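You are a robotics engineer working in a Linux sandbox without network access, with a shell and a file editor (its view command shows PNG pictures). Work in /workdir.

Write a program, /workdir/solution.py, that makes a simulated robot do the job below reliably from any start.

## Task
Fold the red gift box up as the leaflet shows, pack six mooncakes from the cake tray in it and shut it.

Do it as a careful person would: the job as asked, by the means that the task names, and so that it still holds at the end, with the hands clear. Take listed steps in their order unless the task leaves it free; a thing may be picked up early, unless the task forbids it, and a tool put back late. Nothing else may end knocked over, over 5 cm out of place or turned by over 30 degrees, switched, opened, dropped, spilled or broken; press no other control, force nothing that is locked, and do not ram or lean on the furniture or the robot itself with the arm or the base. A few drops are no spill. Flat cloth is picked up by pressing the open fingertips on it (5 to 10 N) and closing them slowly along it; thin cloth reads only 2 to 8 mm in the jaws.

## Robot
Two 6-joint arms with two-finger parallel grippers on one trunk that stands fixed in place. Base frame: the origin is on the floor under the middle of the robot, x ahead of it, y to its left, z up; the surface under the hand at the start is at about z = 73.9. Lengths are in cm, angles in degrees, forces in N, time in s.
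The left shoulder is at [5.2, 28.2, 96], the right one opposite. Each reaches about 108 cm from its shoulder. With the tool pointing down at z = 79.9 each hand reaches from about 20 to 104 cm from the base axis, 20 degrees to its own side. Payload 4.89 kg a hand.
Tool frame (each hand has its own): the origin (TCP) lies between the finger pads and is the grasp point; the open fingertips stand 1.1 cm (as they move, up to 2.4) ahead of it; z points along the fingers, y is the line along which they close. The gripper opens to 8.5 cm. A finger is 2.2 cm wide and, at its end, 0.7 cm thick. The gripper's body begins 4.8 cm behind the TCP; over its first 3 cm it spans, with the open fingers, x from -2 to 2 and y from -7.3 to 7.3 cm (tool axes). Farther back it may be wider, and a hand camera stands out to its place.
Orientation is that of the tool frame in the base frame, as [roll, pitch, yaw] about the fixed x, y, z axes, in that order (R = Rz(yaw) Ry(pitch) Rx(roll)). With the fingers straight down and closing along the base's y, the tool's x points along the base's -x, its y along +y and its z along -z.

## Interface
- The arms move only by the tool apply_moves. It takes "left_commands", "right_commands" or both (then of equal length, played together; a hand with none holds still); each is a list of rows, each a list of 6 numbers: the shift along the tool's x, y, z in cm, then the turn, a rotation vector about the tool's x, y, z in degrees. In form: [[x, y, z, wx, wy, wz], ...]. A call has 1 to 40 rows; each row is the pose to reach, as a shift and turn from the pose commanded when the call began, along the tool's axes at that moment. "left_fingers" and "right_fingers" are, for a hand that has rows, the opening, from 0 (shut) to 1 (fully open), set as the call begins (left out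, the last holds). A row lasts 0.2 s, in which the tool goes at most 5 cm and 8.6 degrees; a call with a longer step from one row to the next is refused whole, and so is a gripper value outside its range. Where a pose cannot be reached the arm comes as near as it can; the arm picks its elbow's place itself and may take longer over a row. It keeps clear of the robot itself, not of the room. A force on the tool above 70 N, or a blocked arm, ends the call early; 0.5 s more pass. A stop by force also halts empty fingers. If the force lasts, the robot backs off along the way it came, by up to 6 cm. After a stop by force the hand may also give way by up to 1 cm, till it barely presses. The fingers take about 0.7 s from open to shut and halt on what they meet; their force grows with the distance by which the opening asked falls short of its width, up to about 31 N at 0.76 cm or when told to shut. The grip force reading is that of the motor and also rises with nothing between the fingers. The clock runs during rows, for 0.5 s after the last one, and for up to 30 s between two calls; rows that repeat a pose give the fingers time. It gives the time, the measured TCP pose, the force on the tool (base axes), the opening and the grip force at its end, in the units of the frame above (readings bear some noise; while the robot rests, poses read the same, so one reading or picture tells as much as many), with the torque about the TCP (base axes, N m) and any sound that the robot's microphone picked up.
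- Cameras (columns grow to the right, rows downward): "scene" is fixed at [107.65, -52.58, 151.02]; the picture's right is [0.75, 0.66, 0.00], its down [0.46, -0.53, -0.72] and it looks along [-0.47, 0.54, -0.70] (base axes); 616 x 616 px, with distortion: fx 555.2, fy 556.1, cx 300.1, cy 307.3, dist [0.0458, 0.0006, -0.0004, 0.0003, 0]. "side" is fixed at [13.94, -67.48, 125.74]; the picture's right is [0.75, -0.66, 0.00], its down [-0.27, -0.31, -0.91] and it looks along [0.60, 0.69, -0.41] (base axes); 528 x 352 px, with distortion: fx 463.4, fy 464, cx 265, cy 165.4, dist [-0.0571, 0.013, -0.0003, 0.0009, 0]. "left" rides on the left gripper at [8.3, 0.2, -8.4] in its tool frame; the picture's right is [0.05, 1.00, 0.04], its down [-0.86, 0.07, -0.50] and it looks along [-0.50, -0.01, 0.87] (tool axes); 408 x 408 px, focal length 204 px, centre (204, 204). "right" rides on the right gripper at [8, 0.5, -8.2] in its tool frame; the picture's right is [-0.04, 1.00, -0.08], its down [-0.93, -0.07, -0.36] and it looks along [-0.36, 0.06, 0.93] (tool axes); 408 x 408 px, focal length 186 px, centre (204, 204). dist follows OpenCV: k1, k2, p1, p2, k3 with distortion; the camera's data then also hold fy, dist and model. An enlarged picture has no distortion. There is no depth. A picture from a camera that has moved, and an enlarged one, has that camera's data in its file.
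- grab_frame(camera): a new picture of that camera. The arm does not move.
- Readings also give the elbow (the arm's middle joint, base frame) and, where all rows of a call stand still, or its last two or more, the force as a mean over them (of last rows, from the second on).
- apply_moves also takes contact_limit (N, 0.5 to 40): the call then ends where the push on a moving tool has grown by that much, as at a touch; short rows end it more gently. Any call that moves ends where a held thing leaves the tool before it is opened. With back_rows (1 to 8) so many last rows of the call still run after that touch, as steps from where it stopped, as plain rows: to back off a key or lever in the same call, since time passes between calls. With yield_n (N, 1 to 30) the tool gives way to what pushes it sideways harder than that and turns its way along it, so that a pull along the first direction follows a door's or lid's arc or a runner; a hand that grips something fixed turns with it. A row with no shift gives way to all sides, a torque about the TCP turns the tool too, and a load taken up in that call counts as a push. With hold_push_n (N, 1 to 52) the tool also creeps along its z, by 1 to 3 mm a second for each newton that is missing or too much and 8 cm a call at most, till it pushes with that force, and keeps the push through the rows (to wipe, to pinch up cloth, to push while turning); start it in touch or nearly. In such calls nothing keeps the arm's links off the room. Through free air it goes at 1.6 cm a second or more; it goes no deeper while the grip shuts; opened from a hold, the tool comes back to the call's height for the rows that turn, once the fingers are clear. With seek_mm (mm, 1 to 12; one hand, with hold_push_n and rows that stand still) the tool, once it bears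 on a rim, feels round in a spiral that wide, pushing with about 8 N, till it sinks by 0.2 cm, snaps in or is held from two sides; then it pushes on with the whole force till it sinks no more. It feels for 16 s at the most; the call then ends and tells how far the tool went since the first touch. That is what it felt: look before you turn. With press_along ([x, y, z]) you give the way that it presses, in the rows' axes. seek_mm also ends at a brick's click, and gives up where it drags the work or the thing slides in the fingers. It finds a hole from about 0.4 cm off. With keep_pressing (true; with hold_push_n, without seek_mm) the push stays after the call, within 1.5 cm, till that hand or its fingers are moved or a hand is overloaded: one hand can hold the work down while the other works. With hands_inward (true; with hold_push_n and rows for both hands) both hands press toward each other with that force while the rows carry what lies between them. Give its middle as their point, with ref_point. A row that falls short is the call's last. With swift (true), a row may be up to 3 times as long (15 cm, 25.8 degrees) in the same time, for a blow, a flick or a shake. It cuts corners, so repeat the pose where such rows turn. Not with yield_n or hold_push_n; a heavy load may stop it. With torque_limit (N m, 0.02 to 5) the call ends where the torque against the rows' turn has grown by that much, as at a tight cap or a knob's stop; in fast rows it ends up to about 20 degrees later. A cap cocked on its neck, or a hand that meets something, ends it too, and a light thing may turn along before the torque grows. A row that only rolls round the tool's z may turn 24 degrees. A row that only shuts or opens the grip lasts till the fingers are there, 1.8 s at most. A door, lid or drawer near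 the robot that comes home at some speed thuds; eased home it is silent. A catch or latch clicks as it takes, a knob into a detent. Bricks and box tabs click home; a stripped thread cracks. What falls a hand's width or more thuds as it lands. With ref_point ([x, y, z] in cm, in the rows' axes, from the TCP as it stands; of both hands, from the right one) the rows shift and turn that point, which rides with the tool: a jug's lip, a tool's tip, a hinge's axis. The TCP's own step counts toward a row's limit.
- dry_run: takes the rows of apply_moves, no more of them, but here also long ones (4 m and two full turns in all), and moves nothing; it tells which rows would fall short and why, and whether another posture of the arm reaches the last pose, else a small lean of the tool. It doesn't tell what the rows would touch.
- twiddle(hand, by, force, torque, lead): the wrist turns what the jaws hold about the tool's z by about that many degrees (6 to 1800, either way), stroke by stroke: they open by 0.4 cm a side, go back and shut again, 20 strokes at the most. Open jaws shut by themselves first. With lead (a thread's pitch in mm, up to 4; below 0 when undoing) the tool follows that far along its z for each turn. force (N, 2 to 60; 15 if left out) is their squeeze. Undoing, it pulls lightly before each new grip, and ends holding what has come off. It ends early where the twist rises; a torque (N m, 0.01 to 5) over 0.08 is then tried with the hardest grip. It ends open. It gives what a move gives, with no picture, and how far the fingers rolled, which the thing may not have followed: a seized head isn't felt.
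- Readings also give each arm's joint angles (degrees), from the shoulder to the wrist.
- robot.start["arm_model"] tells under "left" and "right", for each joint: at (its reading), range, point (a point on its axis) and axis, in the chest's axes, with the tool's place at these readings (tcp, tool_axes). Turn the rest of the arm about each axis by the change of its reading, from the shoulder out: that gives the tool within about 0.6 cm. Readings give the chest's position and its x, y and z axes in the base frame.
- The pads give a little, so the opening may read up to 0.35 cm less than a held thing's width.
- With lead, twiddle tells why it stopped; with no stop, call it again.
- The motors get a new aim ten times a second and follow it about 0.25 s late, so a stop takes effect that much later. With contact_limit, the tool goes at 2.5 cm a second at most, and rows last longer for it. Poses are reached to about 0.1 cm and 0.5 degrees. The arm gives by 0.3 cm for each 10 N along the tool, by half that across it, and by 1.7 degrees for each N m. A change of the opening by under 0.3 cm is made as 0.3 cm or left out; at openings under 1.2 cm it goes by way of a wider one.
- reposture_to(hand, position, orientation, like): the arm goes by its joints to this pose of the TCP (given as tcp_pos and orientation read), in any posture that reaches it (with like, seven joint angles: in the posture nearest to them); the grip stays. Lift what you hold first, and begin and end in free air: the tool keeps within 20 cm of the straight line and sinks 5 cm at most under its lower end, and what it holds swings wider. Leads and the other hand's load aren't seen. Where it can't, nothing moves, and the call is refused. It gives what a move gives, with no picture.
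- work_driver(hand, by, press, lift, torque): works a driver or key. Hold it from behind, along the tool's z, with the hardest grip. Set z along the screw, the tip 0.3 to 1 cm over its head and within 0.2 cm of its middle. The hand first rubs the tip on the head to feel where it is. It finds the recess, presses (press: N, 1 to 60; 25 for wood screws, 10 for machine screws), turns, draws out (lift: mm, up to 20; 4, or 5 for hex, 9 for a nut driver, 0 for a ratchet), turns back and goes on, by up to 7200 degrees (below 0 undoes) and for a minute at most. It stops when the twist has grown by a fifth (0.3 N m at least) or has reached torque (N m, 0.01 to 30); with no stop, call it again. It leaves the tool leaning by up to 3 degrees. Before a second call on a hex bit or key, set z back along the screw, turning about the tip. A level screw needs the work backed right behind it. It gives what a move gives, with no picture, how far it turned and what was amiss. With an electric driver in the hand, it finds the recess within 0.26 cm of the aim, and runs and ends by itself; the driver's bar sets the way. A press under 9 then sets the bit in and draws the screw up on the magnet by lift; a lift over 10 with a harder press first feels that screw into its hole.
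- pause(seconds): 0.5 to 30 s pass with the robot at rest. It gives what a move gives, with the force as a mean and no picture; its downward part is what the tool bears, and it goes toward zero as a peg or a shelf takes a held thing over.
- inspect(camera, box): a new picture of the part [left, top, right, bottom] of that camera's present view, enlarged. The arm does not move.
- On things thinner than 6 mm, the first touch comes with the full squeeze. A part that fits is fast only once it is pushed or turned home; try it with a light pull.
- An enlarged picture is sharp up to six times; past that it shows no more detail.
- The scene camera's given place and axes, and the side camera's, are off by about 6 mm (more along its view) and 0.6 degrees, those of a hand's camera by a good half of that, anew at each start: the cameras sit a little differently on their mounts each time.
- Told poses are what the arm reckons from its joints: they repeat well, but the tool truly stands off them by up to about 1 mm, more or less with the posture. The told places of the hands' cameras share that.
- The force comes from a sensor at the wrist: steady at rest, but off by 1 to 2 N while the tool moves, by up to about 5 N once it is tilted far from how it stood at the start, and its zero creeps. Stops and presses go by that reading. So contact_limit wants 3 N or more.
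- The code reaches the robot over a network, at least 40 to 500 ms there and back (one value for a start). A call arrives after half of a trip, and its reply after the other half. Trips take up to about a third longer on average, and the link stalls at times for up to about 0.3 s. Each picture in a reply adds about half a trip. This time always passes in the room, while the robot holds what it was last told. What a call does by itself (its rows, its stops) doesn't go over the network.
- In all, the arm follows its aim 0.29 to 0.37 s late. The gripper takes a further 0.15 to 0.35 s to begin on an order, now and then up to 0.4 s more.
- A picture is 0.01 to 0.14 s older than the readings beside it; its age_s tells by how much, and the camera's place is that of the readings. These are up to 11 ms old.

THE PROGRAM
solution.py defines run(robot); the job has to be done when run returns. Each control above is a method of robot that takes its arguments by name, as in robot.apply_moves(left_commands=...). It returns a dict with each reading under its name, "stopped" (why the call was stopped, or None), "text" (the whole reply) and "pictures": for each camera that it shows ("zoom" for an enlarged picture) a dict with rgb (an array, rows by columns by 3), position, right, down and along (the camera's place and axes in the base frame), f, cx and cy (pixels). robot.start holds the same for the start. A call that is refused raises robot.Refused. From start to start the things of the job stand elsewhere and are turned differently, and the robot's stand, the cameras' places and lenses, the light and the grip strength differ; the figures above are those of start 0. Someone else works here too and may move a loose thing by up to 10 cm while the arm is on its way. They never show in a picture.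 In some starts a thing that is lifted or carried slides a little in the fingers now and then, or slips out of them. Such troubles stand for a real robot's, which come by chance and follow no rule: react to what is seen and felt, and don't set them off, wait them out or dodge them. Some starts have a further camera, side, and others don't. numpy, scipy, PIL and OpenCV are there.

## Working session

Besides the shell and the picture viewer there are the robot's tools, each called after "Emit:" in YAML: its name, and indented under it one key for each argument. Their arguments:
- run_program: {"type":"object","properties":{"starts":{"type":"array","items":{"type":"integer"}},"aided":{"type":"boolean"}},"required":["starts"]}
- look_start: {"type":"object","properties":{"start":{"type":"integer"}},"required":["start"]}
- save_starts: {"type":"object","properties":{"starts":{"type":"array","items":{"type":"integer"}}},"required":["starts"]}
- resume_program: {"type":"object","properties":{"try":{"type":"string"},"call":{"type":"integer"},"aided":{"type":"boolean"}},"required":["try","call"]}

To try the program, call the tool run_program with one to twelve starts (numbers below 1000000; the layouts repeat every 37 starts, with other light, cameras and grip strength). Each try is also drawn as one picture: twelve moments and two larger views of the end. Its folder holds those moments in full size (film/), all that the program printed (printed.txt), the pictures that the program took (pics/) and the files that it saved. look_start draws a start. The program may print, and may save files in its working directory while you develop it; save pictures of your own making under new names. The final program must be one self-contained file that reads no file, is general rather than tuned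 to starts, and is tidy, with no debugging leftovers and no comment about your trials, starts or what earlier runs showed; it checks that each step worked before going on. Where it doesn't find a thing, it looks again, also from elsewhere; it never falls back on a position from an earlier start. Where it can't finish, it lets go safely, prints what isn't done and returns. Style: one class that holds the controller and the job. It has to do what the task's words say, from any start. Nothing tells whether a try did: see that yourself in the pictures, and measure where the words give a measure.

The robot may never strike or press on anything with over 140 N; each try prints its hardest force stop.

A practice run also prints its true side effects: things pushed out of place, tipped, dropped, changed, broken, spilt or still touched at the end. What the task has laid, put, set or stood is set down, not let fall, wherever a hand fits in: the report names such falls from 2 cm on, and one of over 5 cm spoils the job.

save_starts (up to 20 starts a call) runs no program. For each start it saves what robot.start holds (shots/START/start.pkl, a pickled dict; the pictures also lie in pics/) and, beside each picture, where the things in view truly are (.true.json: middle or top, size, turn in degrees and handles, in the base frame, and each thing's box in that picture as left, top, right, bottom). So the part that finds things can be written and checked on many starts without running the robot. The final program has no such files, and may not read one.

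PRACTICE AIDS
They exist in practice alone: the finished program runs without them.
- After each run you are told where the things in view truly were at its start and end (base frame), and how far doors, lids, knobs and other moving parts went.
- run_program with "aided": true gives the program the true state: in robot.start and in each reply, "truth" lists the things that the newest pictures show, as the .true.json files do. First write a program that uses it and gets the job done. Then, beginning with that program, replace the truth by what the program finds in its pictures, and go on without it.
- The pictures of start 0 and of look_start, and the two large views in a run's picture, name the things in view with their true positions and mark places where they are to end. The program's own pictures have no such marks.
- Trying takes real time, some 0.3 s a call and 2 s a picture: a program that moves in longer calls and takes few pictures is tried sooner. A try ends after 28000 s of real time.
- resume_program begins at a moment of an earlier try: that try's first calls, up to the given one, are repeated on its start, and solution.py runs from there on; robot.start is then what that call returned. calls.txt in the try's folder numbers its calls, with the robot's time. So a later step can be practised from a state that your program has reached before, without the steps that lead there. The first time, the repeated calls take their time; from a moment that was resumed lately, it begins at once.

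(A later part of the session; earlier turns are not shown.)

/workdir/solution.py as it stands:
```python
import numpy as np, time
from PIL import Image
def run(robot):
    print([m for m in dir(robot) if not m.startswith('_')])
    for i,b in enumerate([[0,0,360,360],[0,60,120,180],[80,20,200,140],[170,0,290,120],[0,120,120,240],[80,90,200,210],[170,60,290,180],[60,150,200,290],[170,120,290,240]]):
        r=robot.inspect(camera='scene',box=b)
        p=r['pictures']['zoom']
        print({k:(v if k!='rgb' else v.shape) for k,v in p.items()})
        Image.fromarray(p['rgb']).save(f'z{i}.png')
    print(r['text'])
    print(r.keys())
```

View /workdir/v/leaf.png

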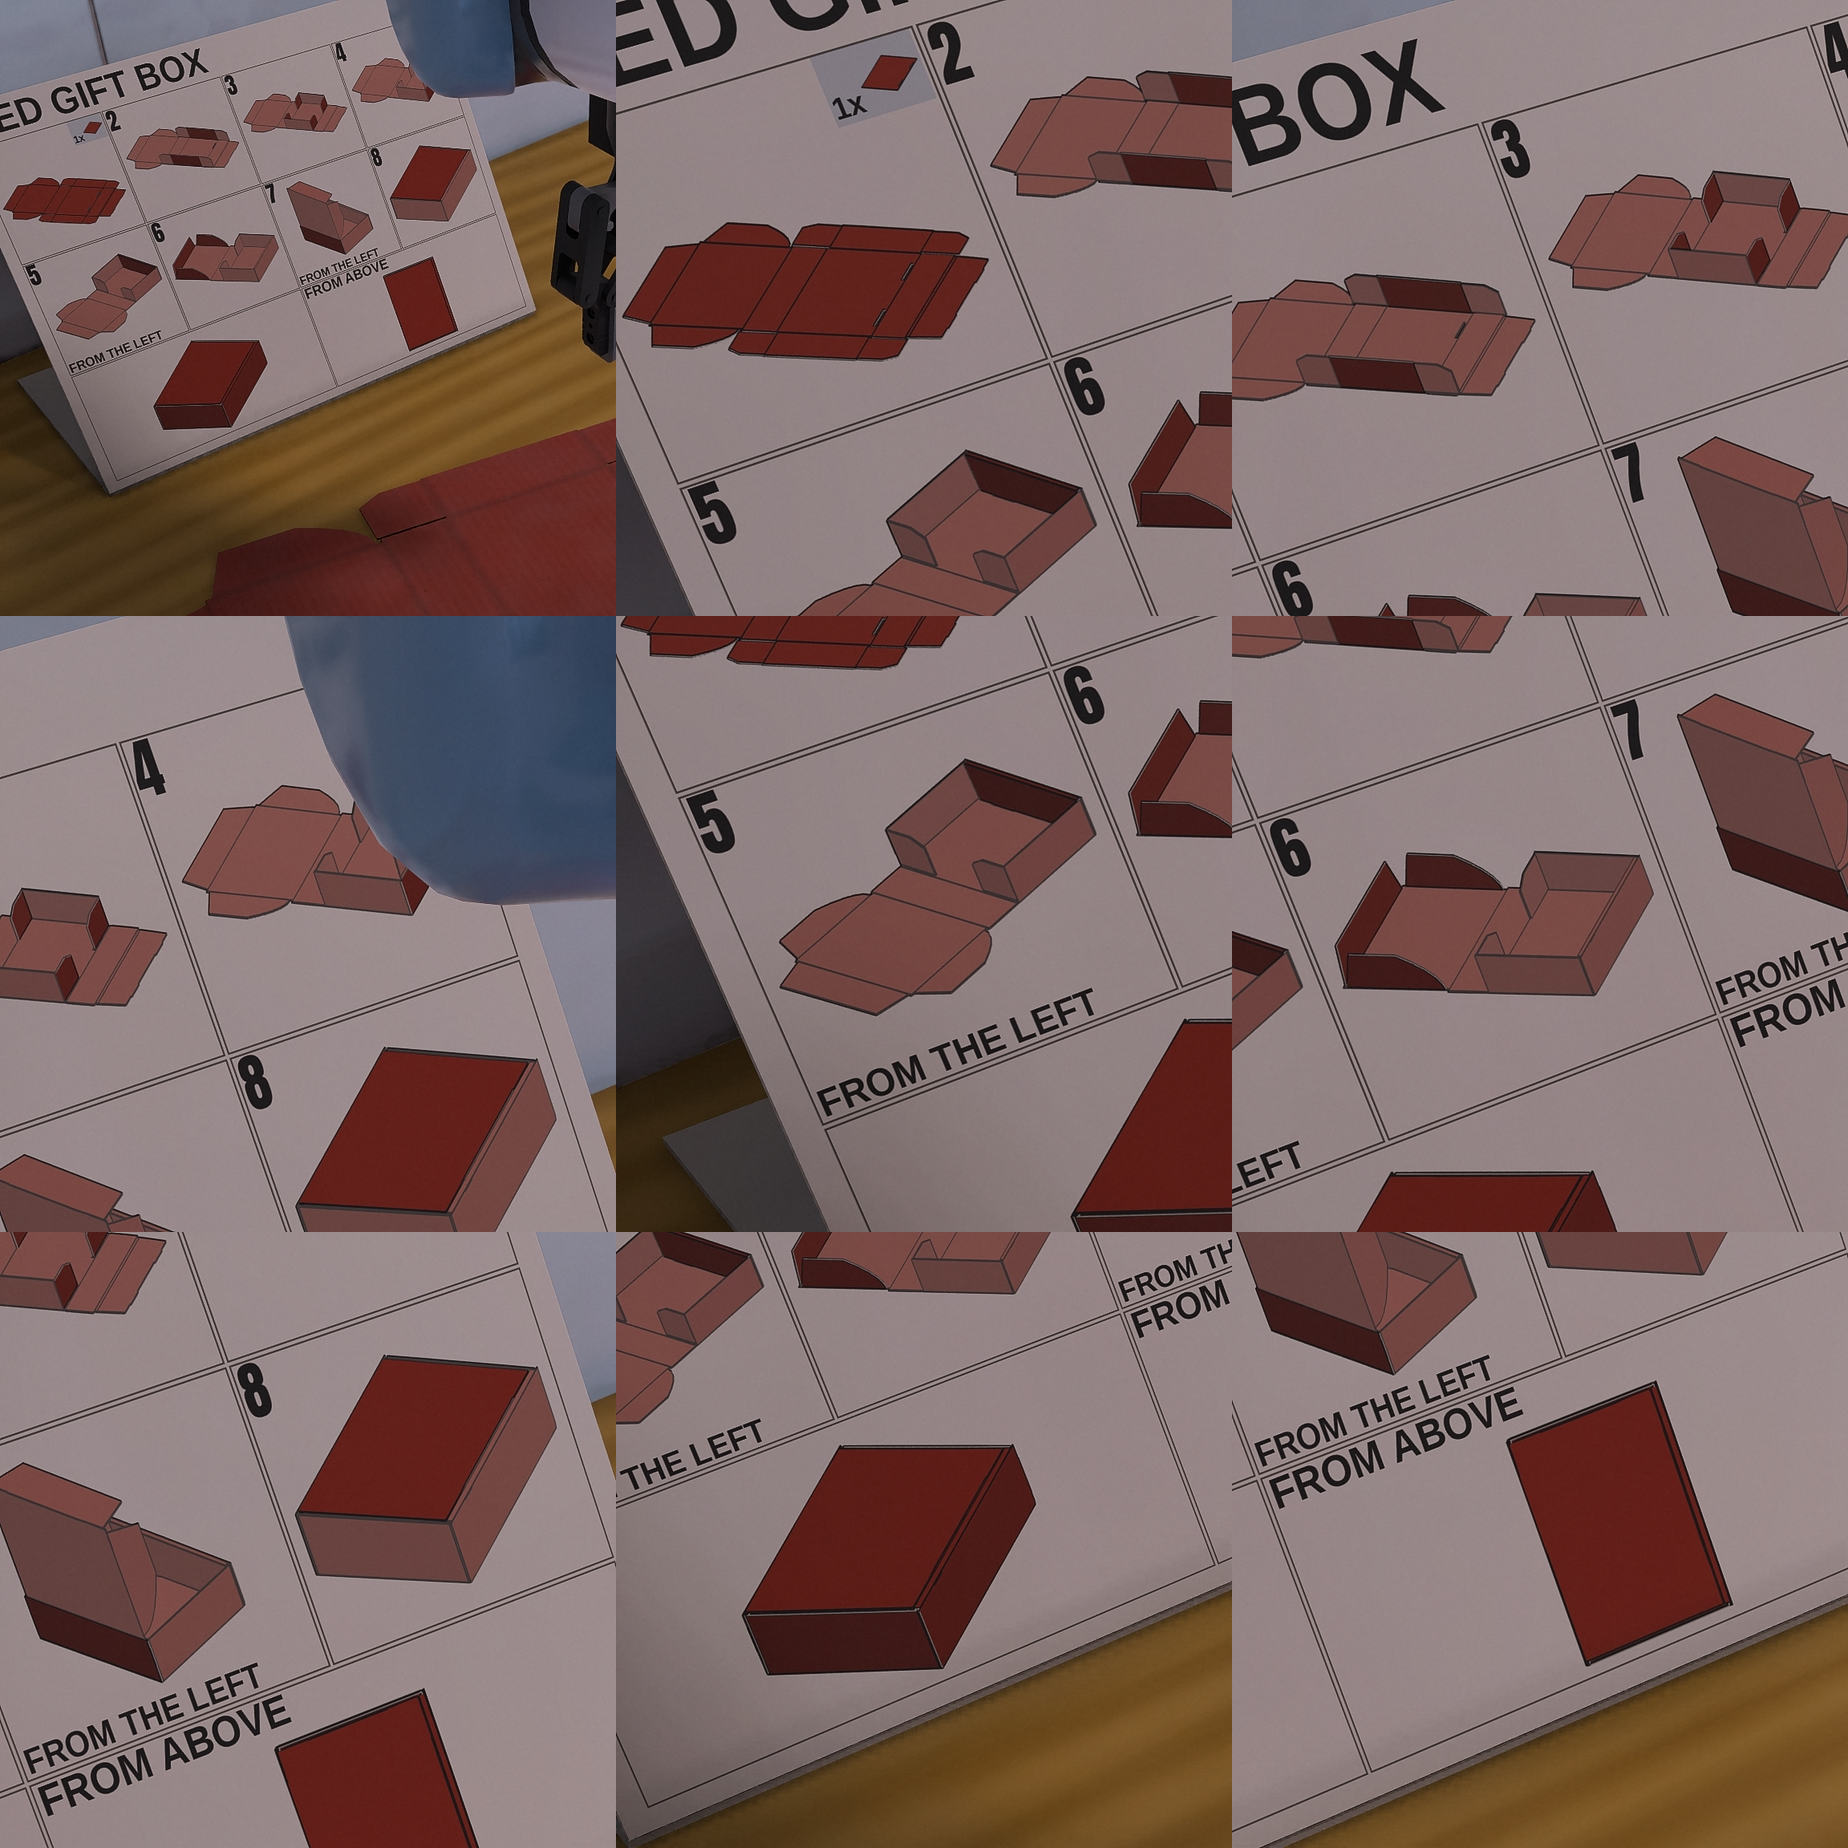

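```bash
cd /workdir && cat > tab.py <<'EOF'
import json,glob,pickle,numpy as np
names=set()
for i in range(20):
    T={}
    cakes=[]
    for f in glob.glob(f'shots/{i}/pics/*.true.json'):
        for t in json.load(open(f))['things']:
            if t['name']=='mooncake':
                if t['centre'] not in [c['centre'] for c in cakes]: cakes.append(t)
            else: T[t['name']]=t
    names|=set(T)
    s=pickle.load(open(f'shots/{i}/start.pkl','rb'))
    b=T['red gift box'];l=T.get('gift box leaflet',{})
    c=np.array([c['centre'] for c in cakes])
    tr=T.get('cake tray',{})
    print(i,b['centre'],b['size'],b['yaw'],'leaf',l.get('centre'),l.get('yaw'),'cakes',len(c),c.mean(0).round(1),cakes[0]['size'],'tray',tr.get('centre'),tr.get('size'),tr.get('yaw'))
    print('    ',s['left_tcp_pos'],s['right_tcp_pos'],s['pictures']['scene']['position'],s['pictures']['scene']['f'],list(s['pictures']),s['pictures']['left']['f'],s['pictures']['right']['f'],s['chest position'])
print(names)
EOF
python tab.py
```

```text
0 [67.4, 15.2, 74.0] [19.2, 14.4, 0.2] 3.0 leaf [95.3, 24.3, 87.2] -89.0 cakes 6 [ 67.9 -18.9  75.7] [4.9, 4.9, 2.7] tray None None None
     [71.09, 24.91, 97.37] [65.72, -41.83, 107.29] [107.65 -52.58 151.02] 555.2 ['scene', 'right', 'left', 'side'] 203.9 185.7 [-0.02, -0.0, 96.01]
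1 [63.9, 12.1, 74.5] [19.2, 14.4, 0.2] 30.0 leaf None None cakes 6 [ 70.8 -26.3  76.2] [4.6, 4.6, 2.8] tray None None None
     [54.25, 14.05, 102.29] [57.0, -44.72, 106.79] [  1.33  91.75 160.78] 831.3 ['scene', 'right', 'left', 'side'] 184.3 176.7 [-0.0, 0.01, 95.99]
2 [84.1, 27.7, 74.5] [19.2, 14.4, 0.2] 30.0 leaf None None cakes 6 [83.1 -7.  76.1] [4.5, 4.5, 2.5] tray [82.3, -7.3, 74.9] [14.0, 21.0, 1.0] -49.0
     [58.57, 21.82, 98.03] [71.3, -30.77, 101.76] [ 91.56 -53.67 151.43] 565.4 ['scene', 'right', 'left', 'side'] 191.6 194.1 [0.0, -0.0, 96.01]
3 [84.3, 23.2, 73.4] [19.2, 14.4, 0.2] 21.0 leaf None None cakes 6 [ 90.6 -19.   75. ] [4.5, 4.5, 2.5] tray None None None
     [53.89, 15.46, 98.59] [61.22, -37.01, 103.55] [ 55.05  75.62 155.12] 528.1 ['scene', 'right', 'left', 'side'] 196.5 196.4 [-0.01, -0.0, 96.01]
4 [76.4, 10.6, 74.0] [19.2, 14.4, 0.2] -7.0 leaf None None cakes 6 [ 70.6 -29.4  75.4] [4.6, 4.6, 2.4] tray None None None
     [69.43, 17.88, 97.32] [63.82, -46.47, 105.79] [  83.   -103.18  169.59] 831.3 ['scene', 'right', 'left', 'side'] 177.6 161.9 [0.01, 0.01, 96.0]
5 [80.3, 32.7, 73.5] [19.2, 14.4, 0.2] 56.0 leaf None None cakes 6 [88.4 -5.8 75.1] [4.7, 4.7, 2.6] tray [88.5, -5.0, 73.9] [15.3, 20.8, 1.0] 108.0
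     [69.07, 27.3, 102.02] [68.84, -20.78, 99.14] [ 62.33  92.59 151.36] 575.1 ['scene', 'right', 'left', 'side'] 183.6 193.3 [0.0, 0.01, 96.0]
6 [79.2, 1.7, 75.0] [19.2, 14.4, 0.2] -28.0 leaf None None cakes 6 [ 72.9 -39.9  76.6] [4.5, 4.5, 2.5] tray None None None
     [62.88, 2.91, 99.1] [52.11, -58.2, 103.09] [ 40.77 -59.97 169.04] 745.5 ['scene', 'right', 'left', 'side'] 166.4 204.4 [-0.01, 0.01, 96.0]
7 [71.1, 2.0, 74.3] [19.2, 14.4, 0.2] -8.0 leaf None None cakes 6 [ 77.  -30.5  75.8] [4.5, 4.5, 2.5] tray None None None
     [55.69, 6.49, 102.07] [49.52, -43.14, 103.67] [ 67.    51.33 160.4 ] 549.1 ['scene', 'right', 'left', 'side'] 191.0 177.7 [-0.02, -0.0, 95.99]
8 [66.8, 36.0, 73.8] [19.2, 14.4, 0.2] 38.0 leaf None None cakes 6 [71.8  1.9 75.4] [4.9, 4.9, 2.5] tray [71.6, 1.7, 74.2] [15.6, 22.6, 1.0] -164.0
     [55.9, 37.45, 106.33] [54.75, -12.13, 98.47] [-11.58  94.27 163.6 ] 848.1 ['scene', 'right', 'left', 'side'] 178.3 165.3 [0.01, 0.02, 96.0]
9 [71.4, -17.3, 74.0] [19.2, 14.4, 0.2] -10.0 leaf None None cakes 6 [ 75.4 -45.   75.6] [4.2, 4.2, 2.7] tray None None None
     [55.87, -3.97, 103.98] [43.24, -55.35, 101.64] [ 66.16  39.73 154.27] 613.8 ['scene', 'right', 'left', 'side'] 197.9 175.2 [0.0, 0.0, 95.99]
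10 [69.6, 20.9, 74.0] [19.2, 14.4, 0.2] 1.0 leaf None None cakes 6 [75.4 -6.4 75.7] [4.3, 4.3, 2.6] tray None None None
     [64.94, 22.32, 102.16] [56.96, -18.44, 99.62] [ 19.34  66.49 136.6 ] 633.2 ['scene', 'right', 'left', 'side'] 178.7 202.9 [-0.01, 0.01, 96.0]
11 [75.2, 16.1, 75.0] [19.2, 14.4, 0.2] -12.0 leaf None None cakes 6 [ 81.8 -21.7  76.7] [4.5, 4.5, 2.8] tray None None None
     [66.73, 17.7, 102.84] [52.06, -37.57, 101.09] [ 21.07  62.83 144.75] 785.9 ['scene', 'right', 'left', 'side'] 198.0 188.4 [0.0, -0.0, 96.01]
12 [75.9, 6.8, 74.3] [19.2, 14.4, 0.2] -37.0 leaf None None cakes 6 [ 78.5 -20.5  75.9] [4.5, 4.5, 2.5] tray [77.9, -20.3, 74.8] [16.1, 22.0, 1.0] -140.0
     [63.71, 18.89, 98.48] [61.79, -30.1, 98.52] [ 68.65  74.82 134.47] 617.8 ['scene', 'right', 'left', 'side'] 173.1 187.5 [-0.0, 0.01, 95.99]
13 [70.9, 13.2, 74.7] [19.2, 14.4, 0.2] -22.0 leaf None None cakes 6 [ 75.7 -31.3  76.3] [4.6, 4.6, 2.5] tray None None None
     [64.13, 8.43, 98.91] [66.24, -45.36, 103.5] [ 24.57  66.19 137.99] 591.9 ['scene', 'right', 'left', 'side'] 204.2 196.4 [-0.01, 0.01, 96.0]
14 [66.0, 16.1, 73.4] [19.2, 14.4, 0.2] 30.0 leaf None None cakes 6 [ 73.8 -25.6  75. ] [4.3, 4.3, 2.7] tray [73.5, -24.3, 73.8] [15.4, 24.0, 1.0] 28.0
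     [61.3, 17.7, 102.31] [63.46, -40.56, 98.17] [118.89 -53.3  150.12] 509.0 ['scene', 'right', 'left', 'side'] 205.3 172.3 [0.01, -0.01, 96.0]
15 [74.7, 8.1, 74.0] [19.2, 14.4, 0.2] -12.0 leaf None None cakes 6 [ 76.9 -25.1  75.6] [4.3, 4.3, 2.7] tray [76.9, -24.5, 74.3] [14.1, 21.3, 1.0] 25.0
     [53.99, 14.74, 101.1] [68.48, -38.04, 97.19] [ 81.31  56.53 161.16] 547.2 ['scene', 'right', 'left', 'side'] 201.9 192.2 [0.0, -0.02, 96.0]
16 [73.5, 25.9, 75.0] [19.2, 14.4, 0.2] 17.0 leaf None None cakes 6 [ 73.5 -26.5  76.6] [4.2, 4.2, 2.6] tray [73.6, -26.2, 75.4] [16.0, 24.0, 1.0] -1.0
     [55.63, 6.74, 105.92] [51.6, -36.64, 107.3] [ 50.06  64.11 170.95] 522.1 ['scene', 'right', 'left', 'side'] 165.0 176.8 [-0.01, 0.0, 95.99]
17 [77.1, 18.6, 75.0] [19.2, 14.4, 0.2] 19.0 leaf None None cakes 6 [ 83.9 -22.6  76.6] [4.4, 4.4, 2.7] tray [84.2, -21.8, 75.4] [15.3, 22.0, 1.0] -70.0
     [52.15, 20.74, 100.72] [62.13, -35.74, 102.16] [ 45.91  68.91 155.24] 544.1 ['scene', 'right', 'left', 'side'] 202.6 163.8 [0.01, 0.0, 96.01]
18 [68.6, 0.8, 73.3] [19.2, 14.4, 0.2] 12.0 leaf None None cakes 6 [ 62.3 -34.4  75. ] [4.7, 4.7, 2.7] tray None None None
     [56.06, 0.78, 99.91] [50.89, -57.8, 106.92] [ 78.52  48.59 167.05] 507.2 ['scene', 'right', 'left', 'side'] 196.1 189.2 [0.01, 0.01, 96.01]
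19 [60.8, 37.6, 74.4] [19.2, 14.4, 0.2] 19.0 leaf None None cakes 6 [78.4  6.9 76. ] [4.5, 4.5, 2.5] tray None None None
     [59.72, 38.6, 107.34] [55.29, -9.09, 103.59] [ 15.46  85.03 142.4 ] 562.2 ['scene', 'right', 'left', 'side'] 179.5 188.3 [0.01, -0.0, 96.01]
{'red gift box left lid wing', 'red gift box lid flap', 'cake tray', 'red gift box front wall', 'red gift box inside', 'red gift box back wall', 'red gift box right lid wing', 'red gift box', 'red gift box inner wall', 'red gift box right back ear', 'red gift box wall top', 'red gift box left front ear', 'red gift box right front ear', 'red gift box left side', 'red gift box left back ear', 'gift box leaflet', 'red gift box right side', 'red gift box lid'}
```

```bash
cd /workdir && cat > tab2.py <<'EOF'
import json,glob,pickle,numpy as np
from collections import defaultdict
D=defaultdict(lambda: defaultdict(list))
for i in range(20):
    T={}
    for f in glob.glob(f'shots/{i}/pics/*.true.json'):
        for t in json.load(open(f))['things']:
            T[t['name']]=t
    b=T['red gift box']; a=np.radians(b['yaw']); R=np.array([[np.cos(a),-np.sin(a),0],[np.sin(a),np.cos(a),0],[0,0,1]])
    for n,t in T.items():
        if 'pivot' in t:
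            for k in ['centre','pivot']:
                D[n][k].append(R.T@(np.array(t[k])-b['centre']))
            D[n]['axis'].append(R.T@t['axis'])
            D[n]['so'].append(t['shut_open'])
            if 'handles' in t: D[n]['h'].append(R.T@(np.array(t['handles'][0])-b['centre']))
for n in sorted(D):
    print(n,len(D[n]['centre']),{k:np.mean(v,0).round(2).tolist() for k,v in D[n].items()})
EOF
python tab2.py
cat > common.py <<'EOF'
import numpy as np, cv2
def project(p,P):
    P=np.asarray(P,float); d=P-np.asarray(p['position'])
    z=d@np.asarray(p['along']); x=d@np.asarray(p['right'])/z; y=d@np.asarray(p['down'])/z
    if p.get('dist') is not None:
        k1,k2,p1,p2,k3=p['dist']; r2=x*x+y*y; k=1+k1*r2+k2*r2**2+k3*r2**3
        x,y=x*k+2*p1*x*y+p2*(r2+2*x*x), y*k+p1*(r2+2*y*y)+2*p2*x*y
    u=p['f']*x+p['cx']; v=p.get('fy',p['f'])*y+p['cy']
    u=np.where(z>0,u,-1e4)
    return np.stack([u,v],-1)
def ortho(p,org,ex,ey,xr,yr,res):
    xs=np.arange(xr[0],xr[1],res); ys=np.arange(yr[1],yr[0],-res)
    X,Y=np.meshgrid(xs,ys)
    P=np.asarray(org)+X[...,None]*np.asarray(ex)+Y[...,None]*np.asarray(ey)
    uv=project(p,P).astype(np.float32)
    return cv2.remap(p['rgb'],uv[...,0]-0.5,uv[...,1]-0.5,cv2.INTER_CUBIC)
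EOF
python - <<'EOF'
import pickle,json,glob,numpy as np,cv2
from common import *
from PIL import Image
ims=[]
for i in range(20):
    s=pickle.load(open(f'/workdir/shots/{i}/start.pkl','rb'))
    T={}
    for f in glob.glob(f'shots/{i}/pics/*.true.json'):
        for t in json.load(open(f))['things']: T[t['name']]=t
    z=T['red gift box']['centre'][2]
    im=ortho(s['pictures']['scene'],[0,0,z],[0,-1,0],[1,0,0],(-80,70),(30,130),0.33)
    cv2.putText(im,str(i),(5,25),0,1,(255,255,255),2)
    ims.append(im)
Image.fromarray(np.vstack([np.hstack(ims[k*4:k*4+4]) for k in range(5)])).save('v/top.png')
EOF
```

```text
red gift box back wall 20 {'centre': [0.04, 9.82, 0.0], 'pivot': [0.01, 7.19, 0.0], 'axis': [1.0, -0.0, 0.0], 'so': [90.0, 0.0]}
red gift box front wall 18 {'centre': [0.02, -9.83, 0.0], 'pivot': [0.01, -7.23, 0.0], 'axis': [-1.0, 0.0, 0.0], 'so': [90.0, 0.0]}
red gift box inner wall 5 {'centre': [-0.03, -15.46, 0.0], 'pivot': [-0.01, -12.91, 0.0], 'axis': [-1.0, 0.0, 0.0], 'so': [90.0, 0.0], 'h': [-0.04, -17.23, 0.0]}
red gift box left back ear 19 {'centre': [-12.16, 9.76, 0.0], 'pivot': [-12.22, 6.97, 0.0], 'axis': [1.0, -0.0, 0.0], 'so': [90.0, 0.0], 'h': [-11.07, 11.87, 0.0]}
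red gift box left front ear 19 {'centre': [-12.17, -9.89, 0.0], 'pivot': [-12.24, -6.97, 0.0], 'axis': [-1.0, 0.0, 0.0], 'so': [90.0, 0.0], 'h': [-11.11, -12.17, 0.0]}
red gift box left lid wing 15 {'centre': [-11.23, 19.62, 0.0], 'pivot': [-9.23, 19.29, 0.0], 'axis': [-0.0, 1.0, 0.0], 'so': [90.0, 0.0], 'h': [-12.93, 20.87, 0.0]}
red gift box left side 19 {'centre': [-12.21, 0.01, 0.0], 'pivot': [-9.58, -0.01, 0.0], 'axis': [0.0, 1.0, 0.0], 'so': [90.0, 0.0]}
red gift box lid 12 {'centre': [0.01, 19.25, 0.0], 'pivot': [0.02, 12.39, 0.0], 'axis': [1.0, -0.0, 0.0], 'so': [90.0, 0.0]}
red gift box lid flap 2 {'centre': [0.02, 28.35, 0.0], 'pivot': [-0.01, 26.18, 0.0], 'axis': [1.0, -0.0, 0.0], 'so': [90.0, 0.0], 'h': [0.02, 29.84, 0.0]}
red gift box right back ear 4 {'centre': [12.17, 9.74, 0.0], 'pivot': [12.25, 6.93, 0.0], 'axis': [1.0, 0.0, 0.0], 'so': [90.0, 0.0], 'h': [11.75, 11.85, 0.0]}
red gift box right front ear 1 {'centre': [12.18, -9.86, 0.0], 'pivot': [12.28, -6.9, 0.0], 'axis': [-1.0, -0.01, 0.0], 'so': [90.0, 0.0], 'h': [11.78, -12.07, 0.0]}
red gift box right lid wing 1 {'centre': [11.34, 19.53, 0.0], 'pivot': [9.42, 19.23, 0.0], 'axis': [-0.0, -1.0, 0.0], 'so': [90.0, 0.0], 'h': [13.11, 20.84, 0.0]}
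red gift box right side 5 {'centre': [12.2, -0.04, 0.0], 'pivot': [9.59, -0.06, 0.0], 'axis': [-0.0, -1.0, 0.0], 'so': [90.0, 0.0]}
red gift box wall top 11 {'centre': [-0.03, -12.69, 0.0], 'pivot': [-0.04, -12.42, 0.0], 'axis': [-1.0, 0.0, 0.0], 'so': [90.0, 0.0]}
```

View /workdir/v/top.png

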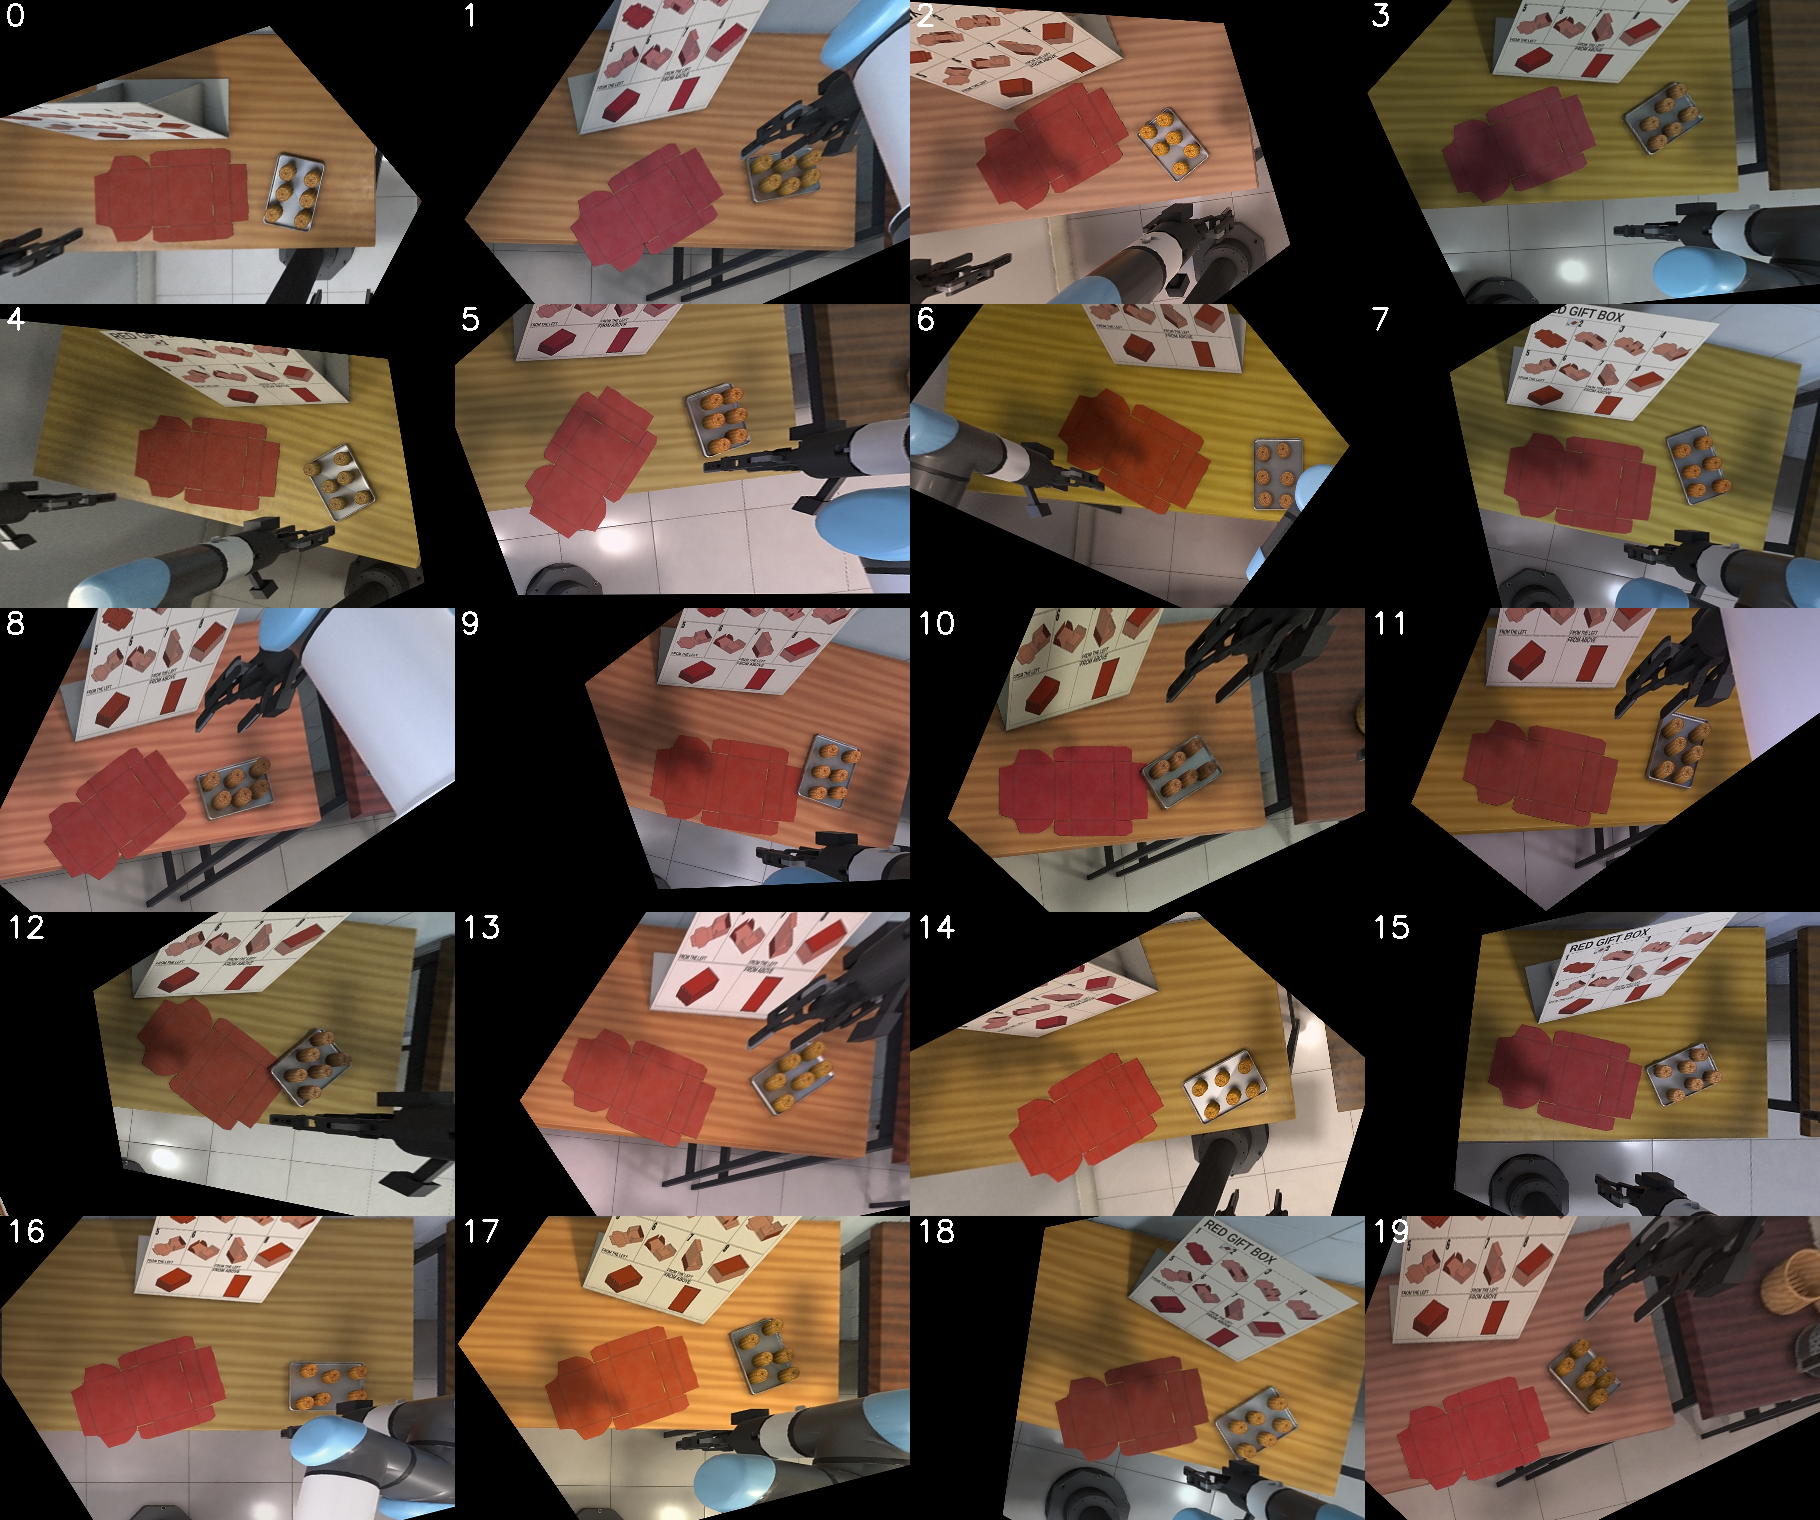

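```bash
cd /workdir && cat > lib.py <<'EOF'
import numpy as np, cv2, pickle, time
from scipy.spatial.transform import Rotation as Rot
from PIL import Image
np.set_printoptions(precision=2,suppress=True,linewidth=200)
def rot(ax,deg):
    ax=np.asarray(ax,float); return Rot.from_rotvec(ax/np.linalg.norm(ax)*np.radians(deg)).as_matrix()
X,Y,Z=np.eye(3)
DOWN=np.diag([-1.,1,-1])
def pose(p,R=np.eye(3)):
    T=np.eye(4);T[:3,:3]=R;T[:3,3]=p;return T
def between(A,B,s):
    w=Rot.from_matrix(A[:3,:3].T@B[:3,:3]).as_rotvec()
    return pose(A[:3,3]*(1-s)+B[:3,3]*s,A[:3,:3]@Rot.from_rotvec(w*s).as_matrix())
def gap(A,B):
    return np.linalg.norm(A[:3,3]-B[:3,3]),np.degrees(Rot.from_matrix(A[:3,:3].T@B[:3,:3]).magnitude())
def project(p,P):
    P=np.asarray(P,float); d=P-np.asarray(p['position'])
    z=d@np.asarray(p['along']); x=d@np.asarray(p['right'])/z; y=d@np.asarray(p['down'])/z
    if p.get('dist') is not None:
        k1,k2,p1,p2,k3=p['dist']; r2=x*x+y*y; k=1+k1*r2+k2*r2**2+k3*r2**3
        x,y=x*k+2*p1*x*y+p2*(r2+2*x*x), y*k+p1*(r2+2*y*y)+2*p2*x*y
    u=p['f']*x+p['cx']; v=p.get('fy',p['f'])*y+p['cy']
    u=np.where(z>0,u,-1e4)
    return np.stack([u,v],-1)
class Dev:
    def __init__(s,robot):
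        s.r=robot; s.last=robot.start; s.cams=dict(robot.start.get('pictures',{}))
        if 'left_tcp_pos' not in s.last: s.last=robot.pause(seconds=0.5)
        s.cmd={h:s.meas(h) for h in('left','right')}
        s.T={}; s.n=0
        s.note(robot.start)
    def note(s,r):
        if r.get('truth'):
            tr=r['truth']; tr=tr['things'] if isinstance(tr,dict) else tr
            s.cakes=[t for t in tr if t['name']=='mooncake']
            s.now={t['name'].replace('red gift box ',''):t for t in tr}
            s.T.update(s.now)
    def box(s):
        b=s.T['red gift box']; return pose(np.array(b['centre'])-[0,0,.1],rot(Z,b['yaw']))
    def angles(s):
        b=s.now.get('red gift box',{})
        print('   box',b.get('centre'),b.get('yaw'),b.get('tilt'),{k:t['now'] for k,t in s.now.items() if 'now' in t})
    def meas(s,h):
        return pose(s.last[h+'_tcp_pos'],Rot.from_euler('xyz',s.last[h+'_orientation'],degrees=True).as_matrix())
    def F(s,h): return np.array(s.last[h+'_wrist_force'])
    def go(s,left=None,right=None,lf=None,rf=None,v=4.5,w=8,hold=0,**kw):
        P={h:([p] if np.ndim(p)==2 else list(p)) for h,p in(('left',left),('right',right)) if p is not None}
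        for h,f in(('left',lf),('right',rf)):
            if f is not None and h not in P: P[h]=[s.cmd[h]]
        n=max(map(len,P.values()))
        for h in P: P[h]=[s.cmd[h]]+P[h]+[P[h][-1]]*(n-len(P[h]))
        rows={h:[] for h in P}
        for i in range(n):
            k=max(1,int(np.ceil(max(max(g[0]/v,g[1]/w) for g in[gap(P[h][i],P[h][i+1]) for h in P])-1e-6)))
            for h in P: rows[h]+=[between(P[h][i],P[h][i+1],(j+1)/k) for j in range(k)]
        for h in P: rows[h]+=[rows[h][-1]]*hold
        N=len(next(iter(rows.values())))
        for a in range(0,N,40):
            A=dict(kw)
            for h in P:
                I=np.linalg.inv(s.cmd[h]); A[h+'_commands']=[[*map(float,(I@T)[:3,3]),*map(float,Rot.from_matrix((I@T)[:3,:3]).as_rotvec(degrees=True))] for T in rows[h][a:a+40]]
            if a==0:
                if lf is not None:A['left_fingers']=float(lf)/8.5
                if rf is not None:A['right_fingers']=float(rf)/8.5
            r=s.r.apply_moves(**A); s.last=r; s.note(r)
            for h in P: s.cmd[h]=rows[h][a:a+40][-1]
            if r['stopped'] or 'hold_push_n' in kw:
                if r['stopped']: print('   STOP',r['stopped'])
                for h in P: s.cmd[h]=s.meas(h)
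                break
            for h in P:
                g=gap(s.cmd[h],s.meas(h))
                if g[0]>1 or g[1]>4: print('   OFF',h,g,r['text'])
        return r
    def frame(s,cam):
        r=s.r.grab_frame(camera=cam); s.note(r); s.cams[cam]=r['pictures'][cam]; return s.cams[cam]
    def zoom(s,cam,P,rad,name=None):
        if cam not in s.cams or cam in('left','right'): s.frame(cam)
        c=s.cams[cam]; uv=project(c,P); d=(np.asarray(P)-c['position'])@c['along']; H,W=c['rgb'].shape[:2]
        k=min(c['f']*rad/d,min(H,W)/2)
        u=np.clip(uv[0],k,W-k);v=np.clip(uv[1],k,H-k)
        r=s.r.inspect(camera=cam,box=[int(u-k),int(v-k),int(u+k),int(v+k)]); s.note(r)
        p=r['pictures']['zoom']; s.keep(p,name or cam); return p
    def keep(s,p,name):
        Image.fromarray(p['rgb']).save(f'k{s.n:02d}_{name}.png'); pickle.dump(p,open(f'k{s.n:02d}_{name}.pkl','wb')); s.n+=1
EOF
cat > e1.py <<'EOF'
def run(robot):
    d=Dev(robot); B=d.box(); print(B)
    print(type(robot.start['truth']), [t['name'] for t in robot.start['truth']])
    c=robot.start['pictures']['left']
    C=np.linalg.inv(d.meas('left'))@pose(c['position'],np.array([c['right'],c['down'],c['along']]).T)
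    print(C)
    for y in(-8,7,22):
        T=B@pose([0,y,16],DOWN)
        r=d.go(left=T@pose([0,0,0],rot(Y,20)),hold=2)
        print(r['text'],r.keys(),list(r['pictures']))
        d.keep(d.frame('left'),'l')
        for x in(-8,8):
            d.zoom('left',(B@[x,y,0,1])[:3],10)
    # look at the fingers
    d.go(left=pose([65,5,90],DOWN),right=pose([65,-12,90],rot(X,75)@rot(Z,-90)@DOWN),hold=2)
    d.keep(d.frame('scene'),'s')
    d.zoom('right',[65,5,94],9)
    d.go(left=pose([65,5,90],rot(Z,-90)@DOWN),hold=2)
    d.zoom('right',[65,5,94],9)
    d.go(lf=4.5,hold=5)
    d.zoom('right',[65,5,94],9)
    print(d.go(lf=0,hold=5)['text'])
    d.zoom('right',[65,5,94],9)
    d.zoom('right',[65,5,90],4)
EOF
cat lib.py e1.py > solution.py
cat > mont.py <<'EOF'
import sys,glob,cv2,numpy as np,os
# mont.py [run prefix] pattern cols size
run=sorted(glob.glob('runs/'+sys.argv[1]+'*'))[-1] if sys.argv[1]!='-' else sorted(glob.glob('runs/*'))[-1]
fs=sorted(glob.glob(run+'/'+(sys.argv[2] if len(sys.argv)>2 else 'k*.png')))
cols=int(sys.argv[3]) if len(sys.argv)>3 else 4; S=int(sys.argv[4]) if len(sys.argv)>4 else 408
ims=[]
for f in fs:
    im=cv2.imread(f); k=S/max(im.shape[:2]); im=cv2.resize(im,None,fx=k,fy=k,interpolation=cv2.INTER_AREA if k<1 else cv2.INTER_CUBIC)
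    o=np.zeros((S,S,3),np.uint8); o[:im.shape[0],:im.shape[1]]=im[:S,:S]
    o=(255*(o/255.)**0.75).astype(np.uint8)
    cv2.putText(o,os.path.basename(f)[:-4],(4,16),0,.55,(0,255,255),1,cv2.LINE_AA); ims.append(o)
while len(ims)%cols: ims.append(np.zeros((S,S,3),np.uint8))
cv2.imwrite('v/m.png',np.vstack([np.hstack(ims[i:i+cols]) for i in range(0,len(ims),cols)])); print(run,len(fs))
EOF
```

```text
(no output)
```

Emit:
run_program:
  starts: [0]
  aided: true

```text
start 0: the program ran to its end; ended at 26 s after 33 calls; force stops 0; side effects: none; picture: runs/003_start0/film.png
truly, at the start (base frame, cm): red gift box middle [67.4, 15.2, 74.0], turned 3.0 degrees; mooncake middle [66.9, -23.0, 75.7], turned -58.0 degrees; red gift box inside top [67.4, 15.3, 74.1], turned 3.0 degrees; mooncake middle [73.3, -24.4, 75.7], turned -155.0 degrees; mooncake middle [62.5, -12.3, 75.7], turned 74.0 degrees; mooncake middle [60.5, -21.4, 75.7], turned 23.0 degrees; mooncake middle [75.4, -16.6, 75.7], turned -60.0 degrees; mooncake middle [69.0, -15.6, 75.7], turned 54.0 degrees; red gift box back wall middle [67.0, 25.0, 74.0], turned to -0.0 degrees (shut 90.0, open 0.0); red gift box right back ear middle [79.1, 25.5, 74.0], turned to 0.0 degrees (shut 90.0, open 0.0); red gift box lid middle [66.5, 34.4, 74.0], turned to 0.0 degrees (shut 90.0, open 0.0); red gift box right lid wing middle [77.7, 35.3, 74.0], turned to 0.0 degrees (shut 90.0, open 0.0); red gift box right side middle [79.6, 15.8, 74.0], turned to 0.0 degrees (shut 90.0, open 0.0); gift box leaflet middle [95.3, 24.3, 87.2], turned -89.0 degrees; red gift box left back ear middle [54.8, 24.4, 74.0], turned to 0.0 degrees (shut 90.0, open 0.0); red gift box left lid wing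 middle [55.3, 34.3, 74.0], turned to 0.0 degrees (shut 90.0, open 0.0)
truly, at the end (base frame, cm): red gift box middle [67.4, 15.2, 74.0], turned 3.0 degrees; mooncake middle [66.9, -23.0, 75.7], turned -58.0 degrees; red gift box inside top [67.4, 15.3, 74.1], turned 3.0 degrees; mooncake middle [73.3, -24.4, 75.7], turned -155.0 degrees; mooncake middle [62.5, -12.3, 75.7], turned 74.0 degrees; mooncake middle [60.5, -21.4, 75.7], turned 23.0 degrees; mooncake middle [75.4, -16.6, 75.7], turned -60.0 degrees; mooncake middle [69.0, -15.6, 75.7], turned 54.0 degrees; red gift box front wall middle [67.9, 5.4, 74.0], turned to -0.0 degrees (shut 90.0, open 0.0); red gift box wall top middle [68.0, 2.5, 74.0], turned to -0.0 degrees (shut 90.0, open 0.0); red gift box inner wall middle [68.1, -0.3, 74.0], turned to -0.0 degrees (shut 90.0, open 0.0); cake tray middle [68.2, -18.2, 74.5], turned -103.0 degrees; red gift box left front ear middle [55.7, 4.7, 74.0], turned to -0.0 degrees (shut 90.0, open 0.0); red gift box left side middle [55.2, 14.6, 74.0], turned to 0.0 degrees (shut 90.0, open 0.0); red gift box right front ear middle [80.0, 5.9, 74.0], turned to -0.0 degrees (shut 90.0, open 0.0); red gift box right side middle [79.6, 15.8, 74.0], turned to 0.0 degrees (shut 90.0, open 0.0)
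truly, parts that move: red gift box back wall turns from 90 (shut) to 0 (open) degrees: -0 at the start, -0 to -0 on the way, -0 at the end; red gift box right back ear turns from 90 (shut) to 0 (open) degrees: 0 at the start, 0 to 0 on the way, 0 at the end; red gift box lid turns from 90 (shut) to 0 (open) degrees: 0 at the start, 0 to 0 on the way, 0 at the end; red gift box right lid wing turns from 90 (shut) to 0 (open) degrees: 0 at the start, 0 to 0 on the way, 0 at the end; red gift box right side turns from 90 (shut) to 0 (open) degrees: 0 at the start, 0 to 0 on the way, 0 at the end; red gift box left back ear turns from 90 (shut) to 0 (open) degrees: 0 at the start, 0 to 0 on the way, 0 at the end; red gift box left lid wing turns from 90 (shut) to 0 (open) degrees: 0 at the start, 0 to 0 on the way, 0 at the end; red gift box front wall turns from 90 (shut) to 0 (open) degrees: -0 at the start, -0 to -0 on the way, -0 at the end
joint angles', 'left_elbow', 'right_tcp_pos', 'right_orientation', 'right_wrist_force', 'right_mean force', 'right_ft_torque', 'right_gripper_width', 'right_finger_force', 'right_joint angles', 'right_elbow', "left joints allow a turn about the tool's z of", 'chest position', 'chest axes', 'truth', 'pictures']) []
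t: 8.7
left_tcp_pos: [66.27, 37.2, 89.93]
left_orientation: [-180.0, -20.0, -176.9]
left_wrist_force: [0.0, -0.7, 0.0]
left_mean force: [-0.2, -0.02, 0.1]
left_ft_torque: [0.1, -0.01, -0.09]
left_gripper_width: 8.52
left_finger_force: 0.0
left_joint angles: [-7.6, 31.5, 0.0, 82.8, 94.4, 91.5, -4.2]
left_elbow: [28.09, 44.31, 132.18]
right_tcp_pos: [65.73, -41.8, 107.27]
right_orientation: [-180.0, 0.0, 180.0]
right_wrist_force: [-0.1, -0.1, -0.4]
right_mean force: [-0.31, -0.04, -0.36]
right_ft_torque: [0.02, -0.02, 0.01]
right_gripper_width: 8.52
right_finger_force: 0.1
right_joint angles: [-12.8, 12.9, 0.0, 85.9, 98.7, 90.0, -12.8]
right_elbow: [15.42, -43.4, 137.41]
left joints allow a turn about the tool's z of: [170.0, -180.0]
chest position: [-0.02, -0.0, 96.01]
chest axes: [[1.0, 0.0001, 0.0], [-0.0001, 1.0, 0.0], [0.0, 0.0, 1.0]] dict_keys(['stopped', 'text', 't', 'left_tcp_pos', 'left_orientation', 'left_wrist_force', 'left_mean force', 'left_ft_torque', 'left_gripper_width', 'left_finger_force', 'left_joint angles', 'left_elbow', 'right_tcp_pos', 'right_orientation', 'right_wrist_force', 'right_mean force', 'right_ft_torque', 'right_gripper_width', 'right_finger_force', 'right_joint angles', 'right_elbow', "left joints allow a turn about the tool's z of", 'chest position', 'chest axes', 'truth', 'pictures']) []
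t: 24.6
left_tcp_pos: [65.01, 4.98, 90.02]
left_orientation: [180.0, 0.2, 90.0]
left_wrist_force: [-1.0, -0.5, -0.1]
left_mean force: [-1.02, -0.32, -0.01]
left_ft_torque: [0.06, -0.17, 0.0]
left_gripper_width: 0.0
left_finger_force: 21.9
left_joint angles: [20.9, 33.1, 0.0, 83.3, 116.4, 89.8, -69.1]
left_elbow: [27.41, 33.11, 131.6]
right_tcp_pos: [64.99, -12.0, 90.02]
right_orientation: [-179.3, -75.0, 89.4]
right_wrist_force: [-0.4, -0.4, 1.0]
right_mean force: [-0.2, -0.25, 1.15]
right_ft_torque: [-0.19, -0.06, -0.06]
right_gripper_width: 8.52
right_finger_force: 0.0
right_joint angles: [-6.6, 34.8, 0.0, 106.6, 117.7, 16.4, 65.7]
right_elbow: [30.2, -44.1, 130.9]
left joints allow a turn about the tool's z of: [100.0, -240.0]
chest position: [-0.02, -0.0, 96.01]
chest axes: [[1.0, 0.0, 0.0], [0.0, 1.0, 0.0], [0.0, 0.0, 1.0]]
```

```bash
cd /workdir && python mont.py - 'k*.png' 4 408
```

```text
runs/003_start0 15
```

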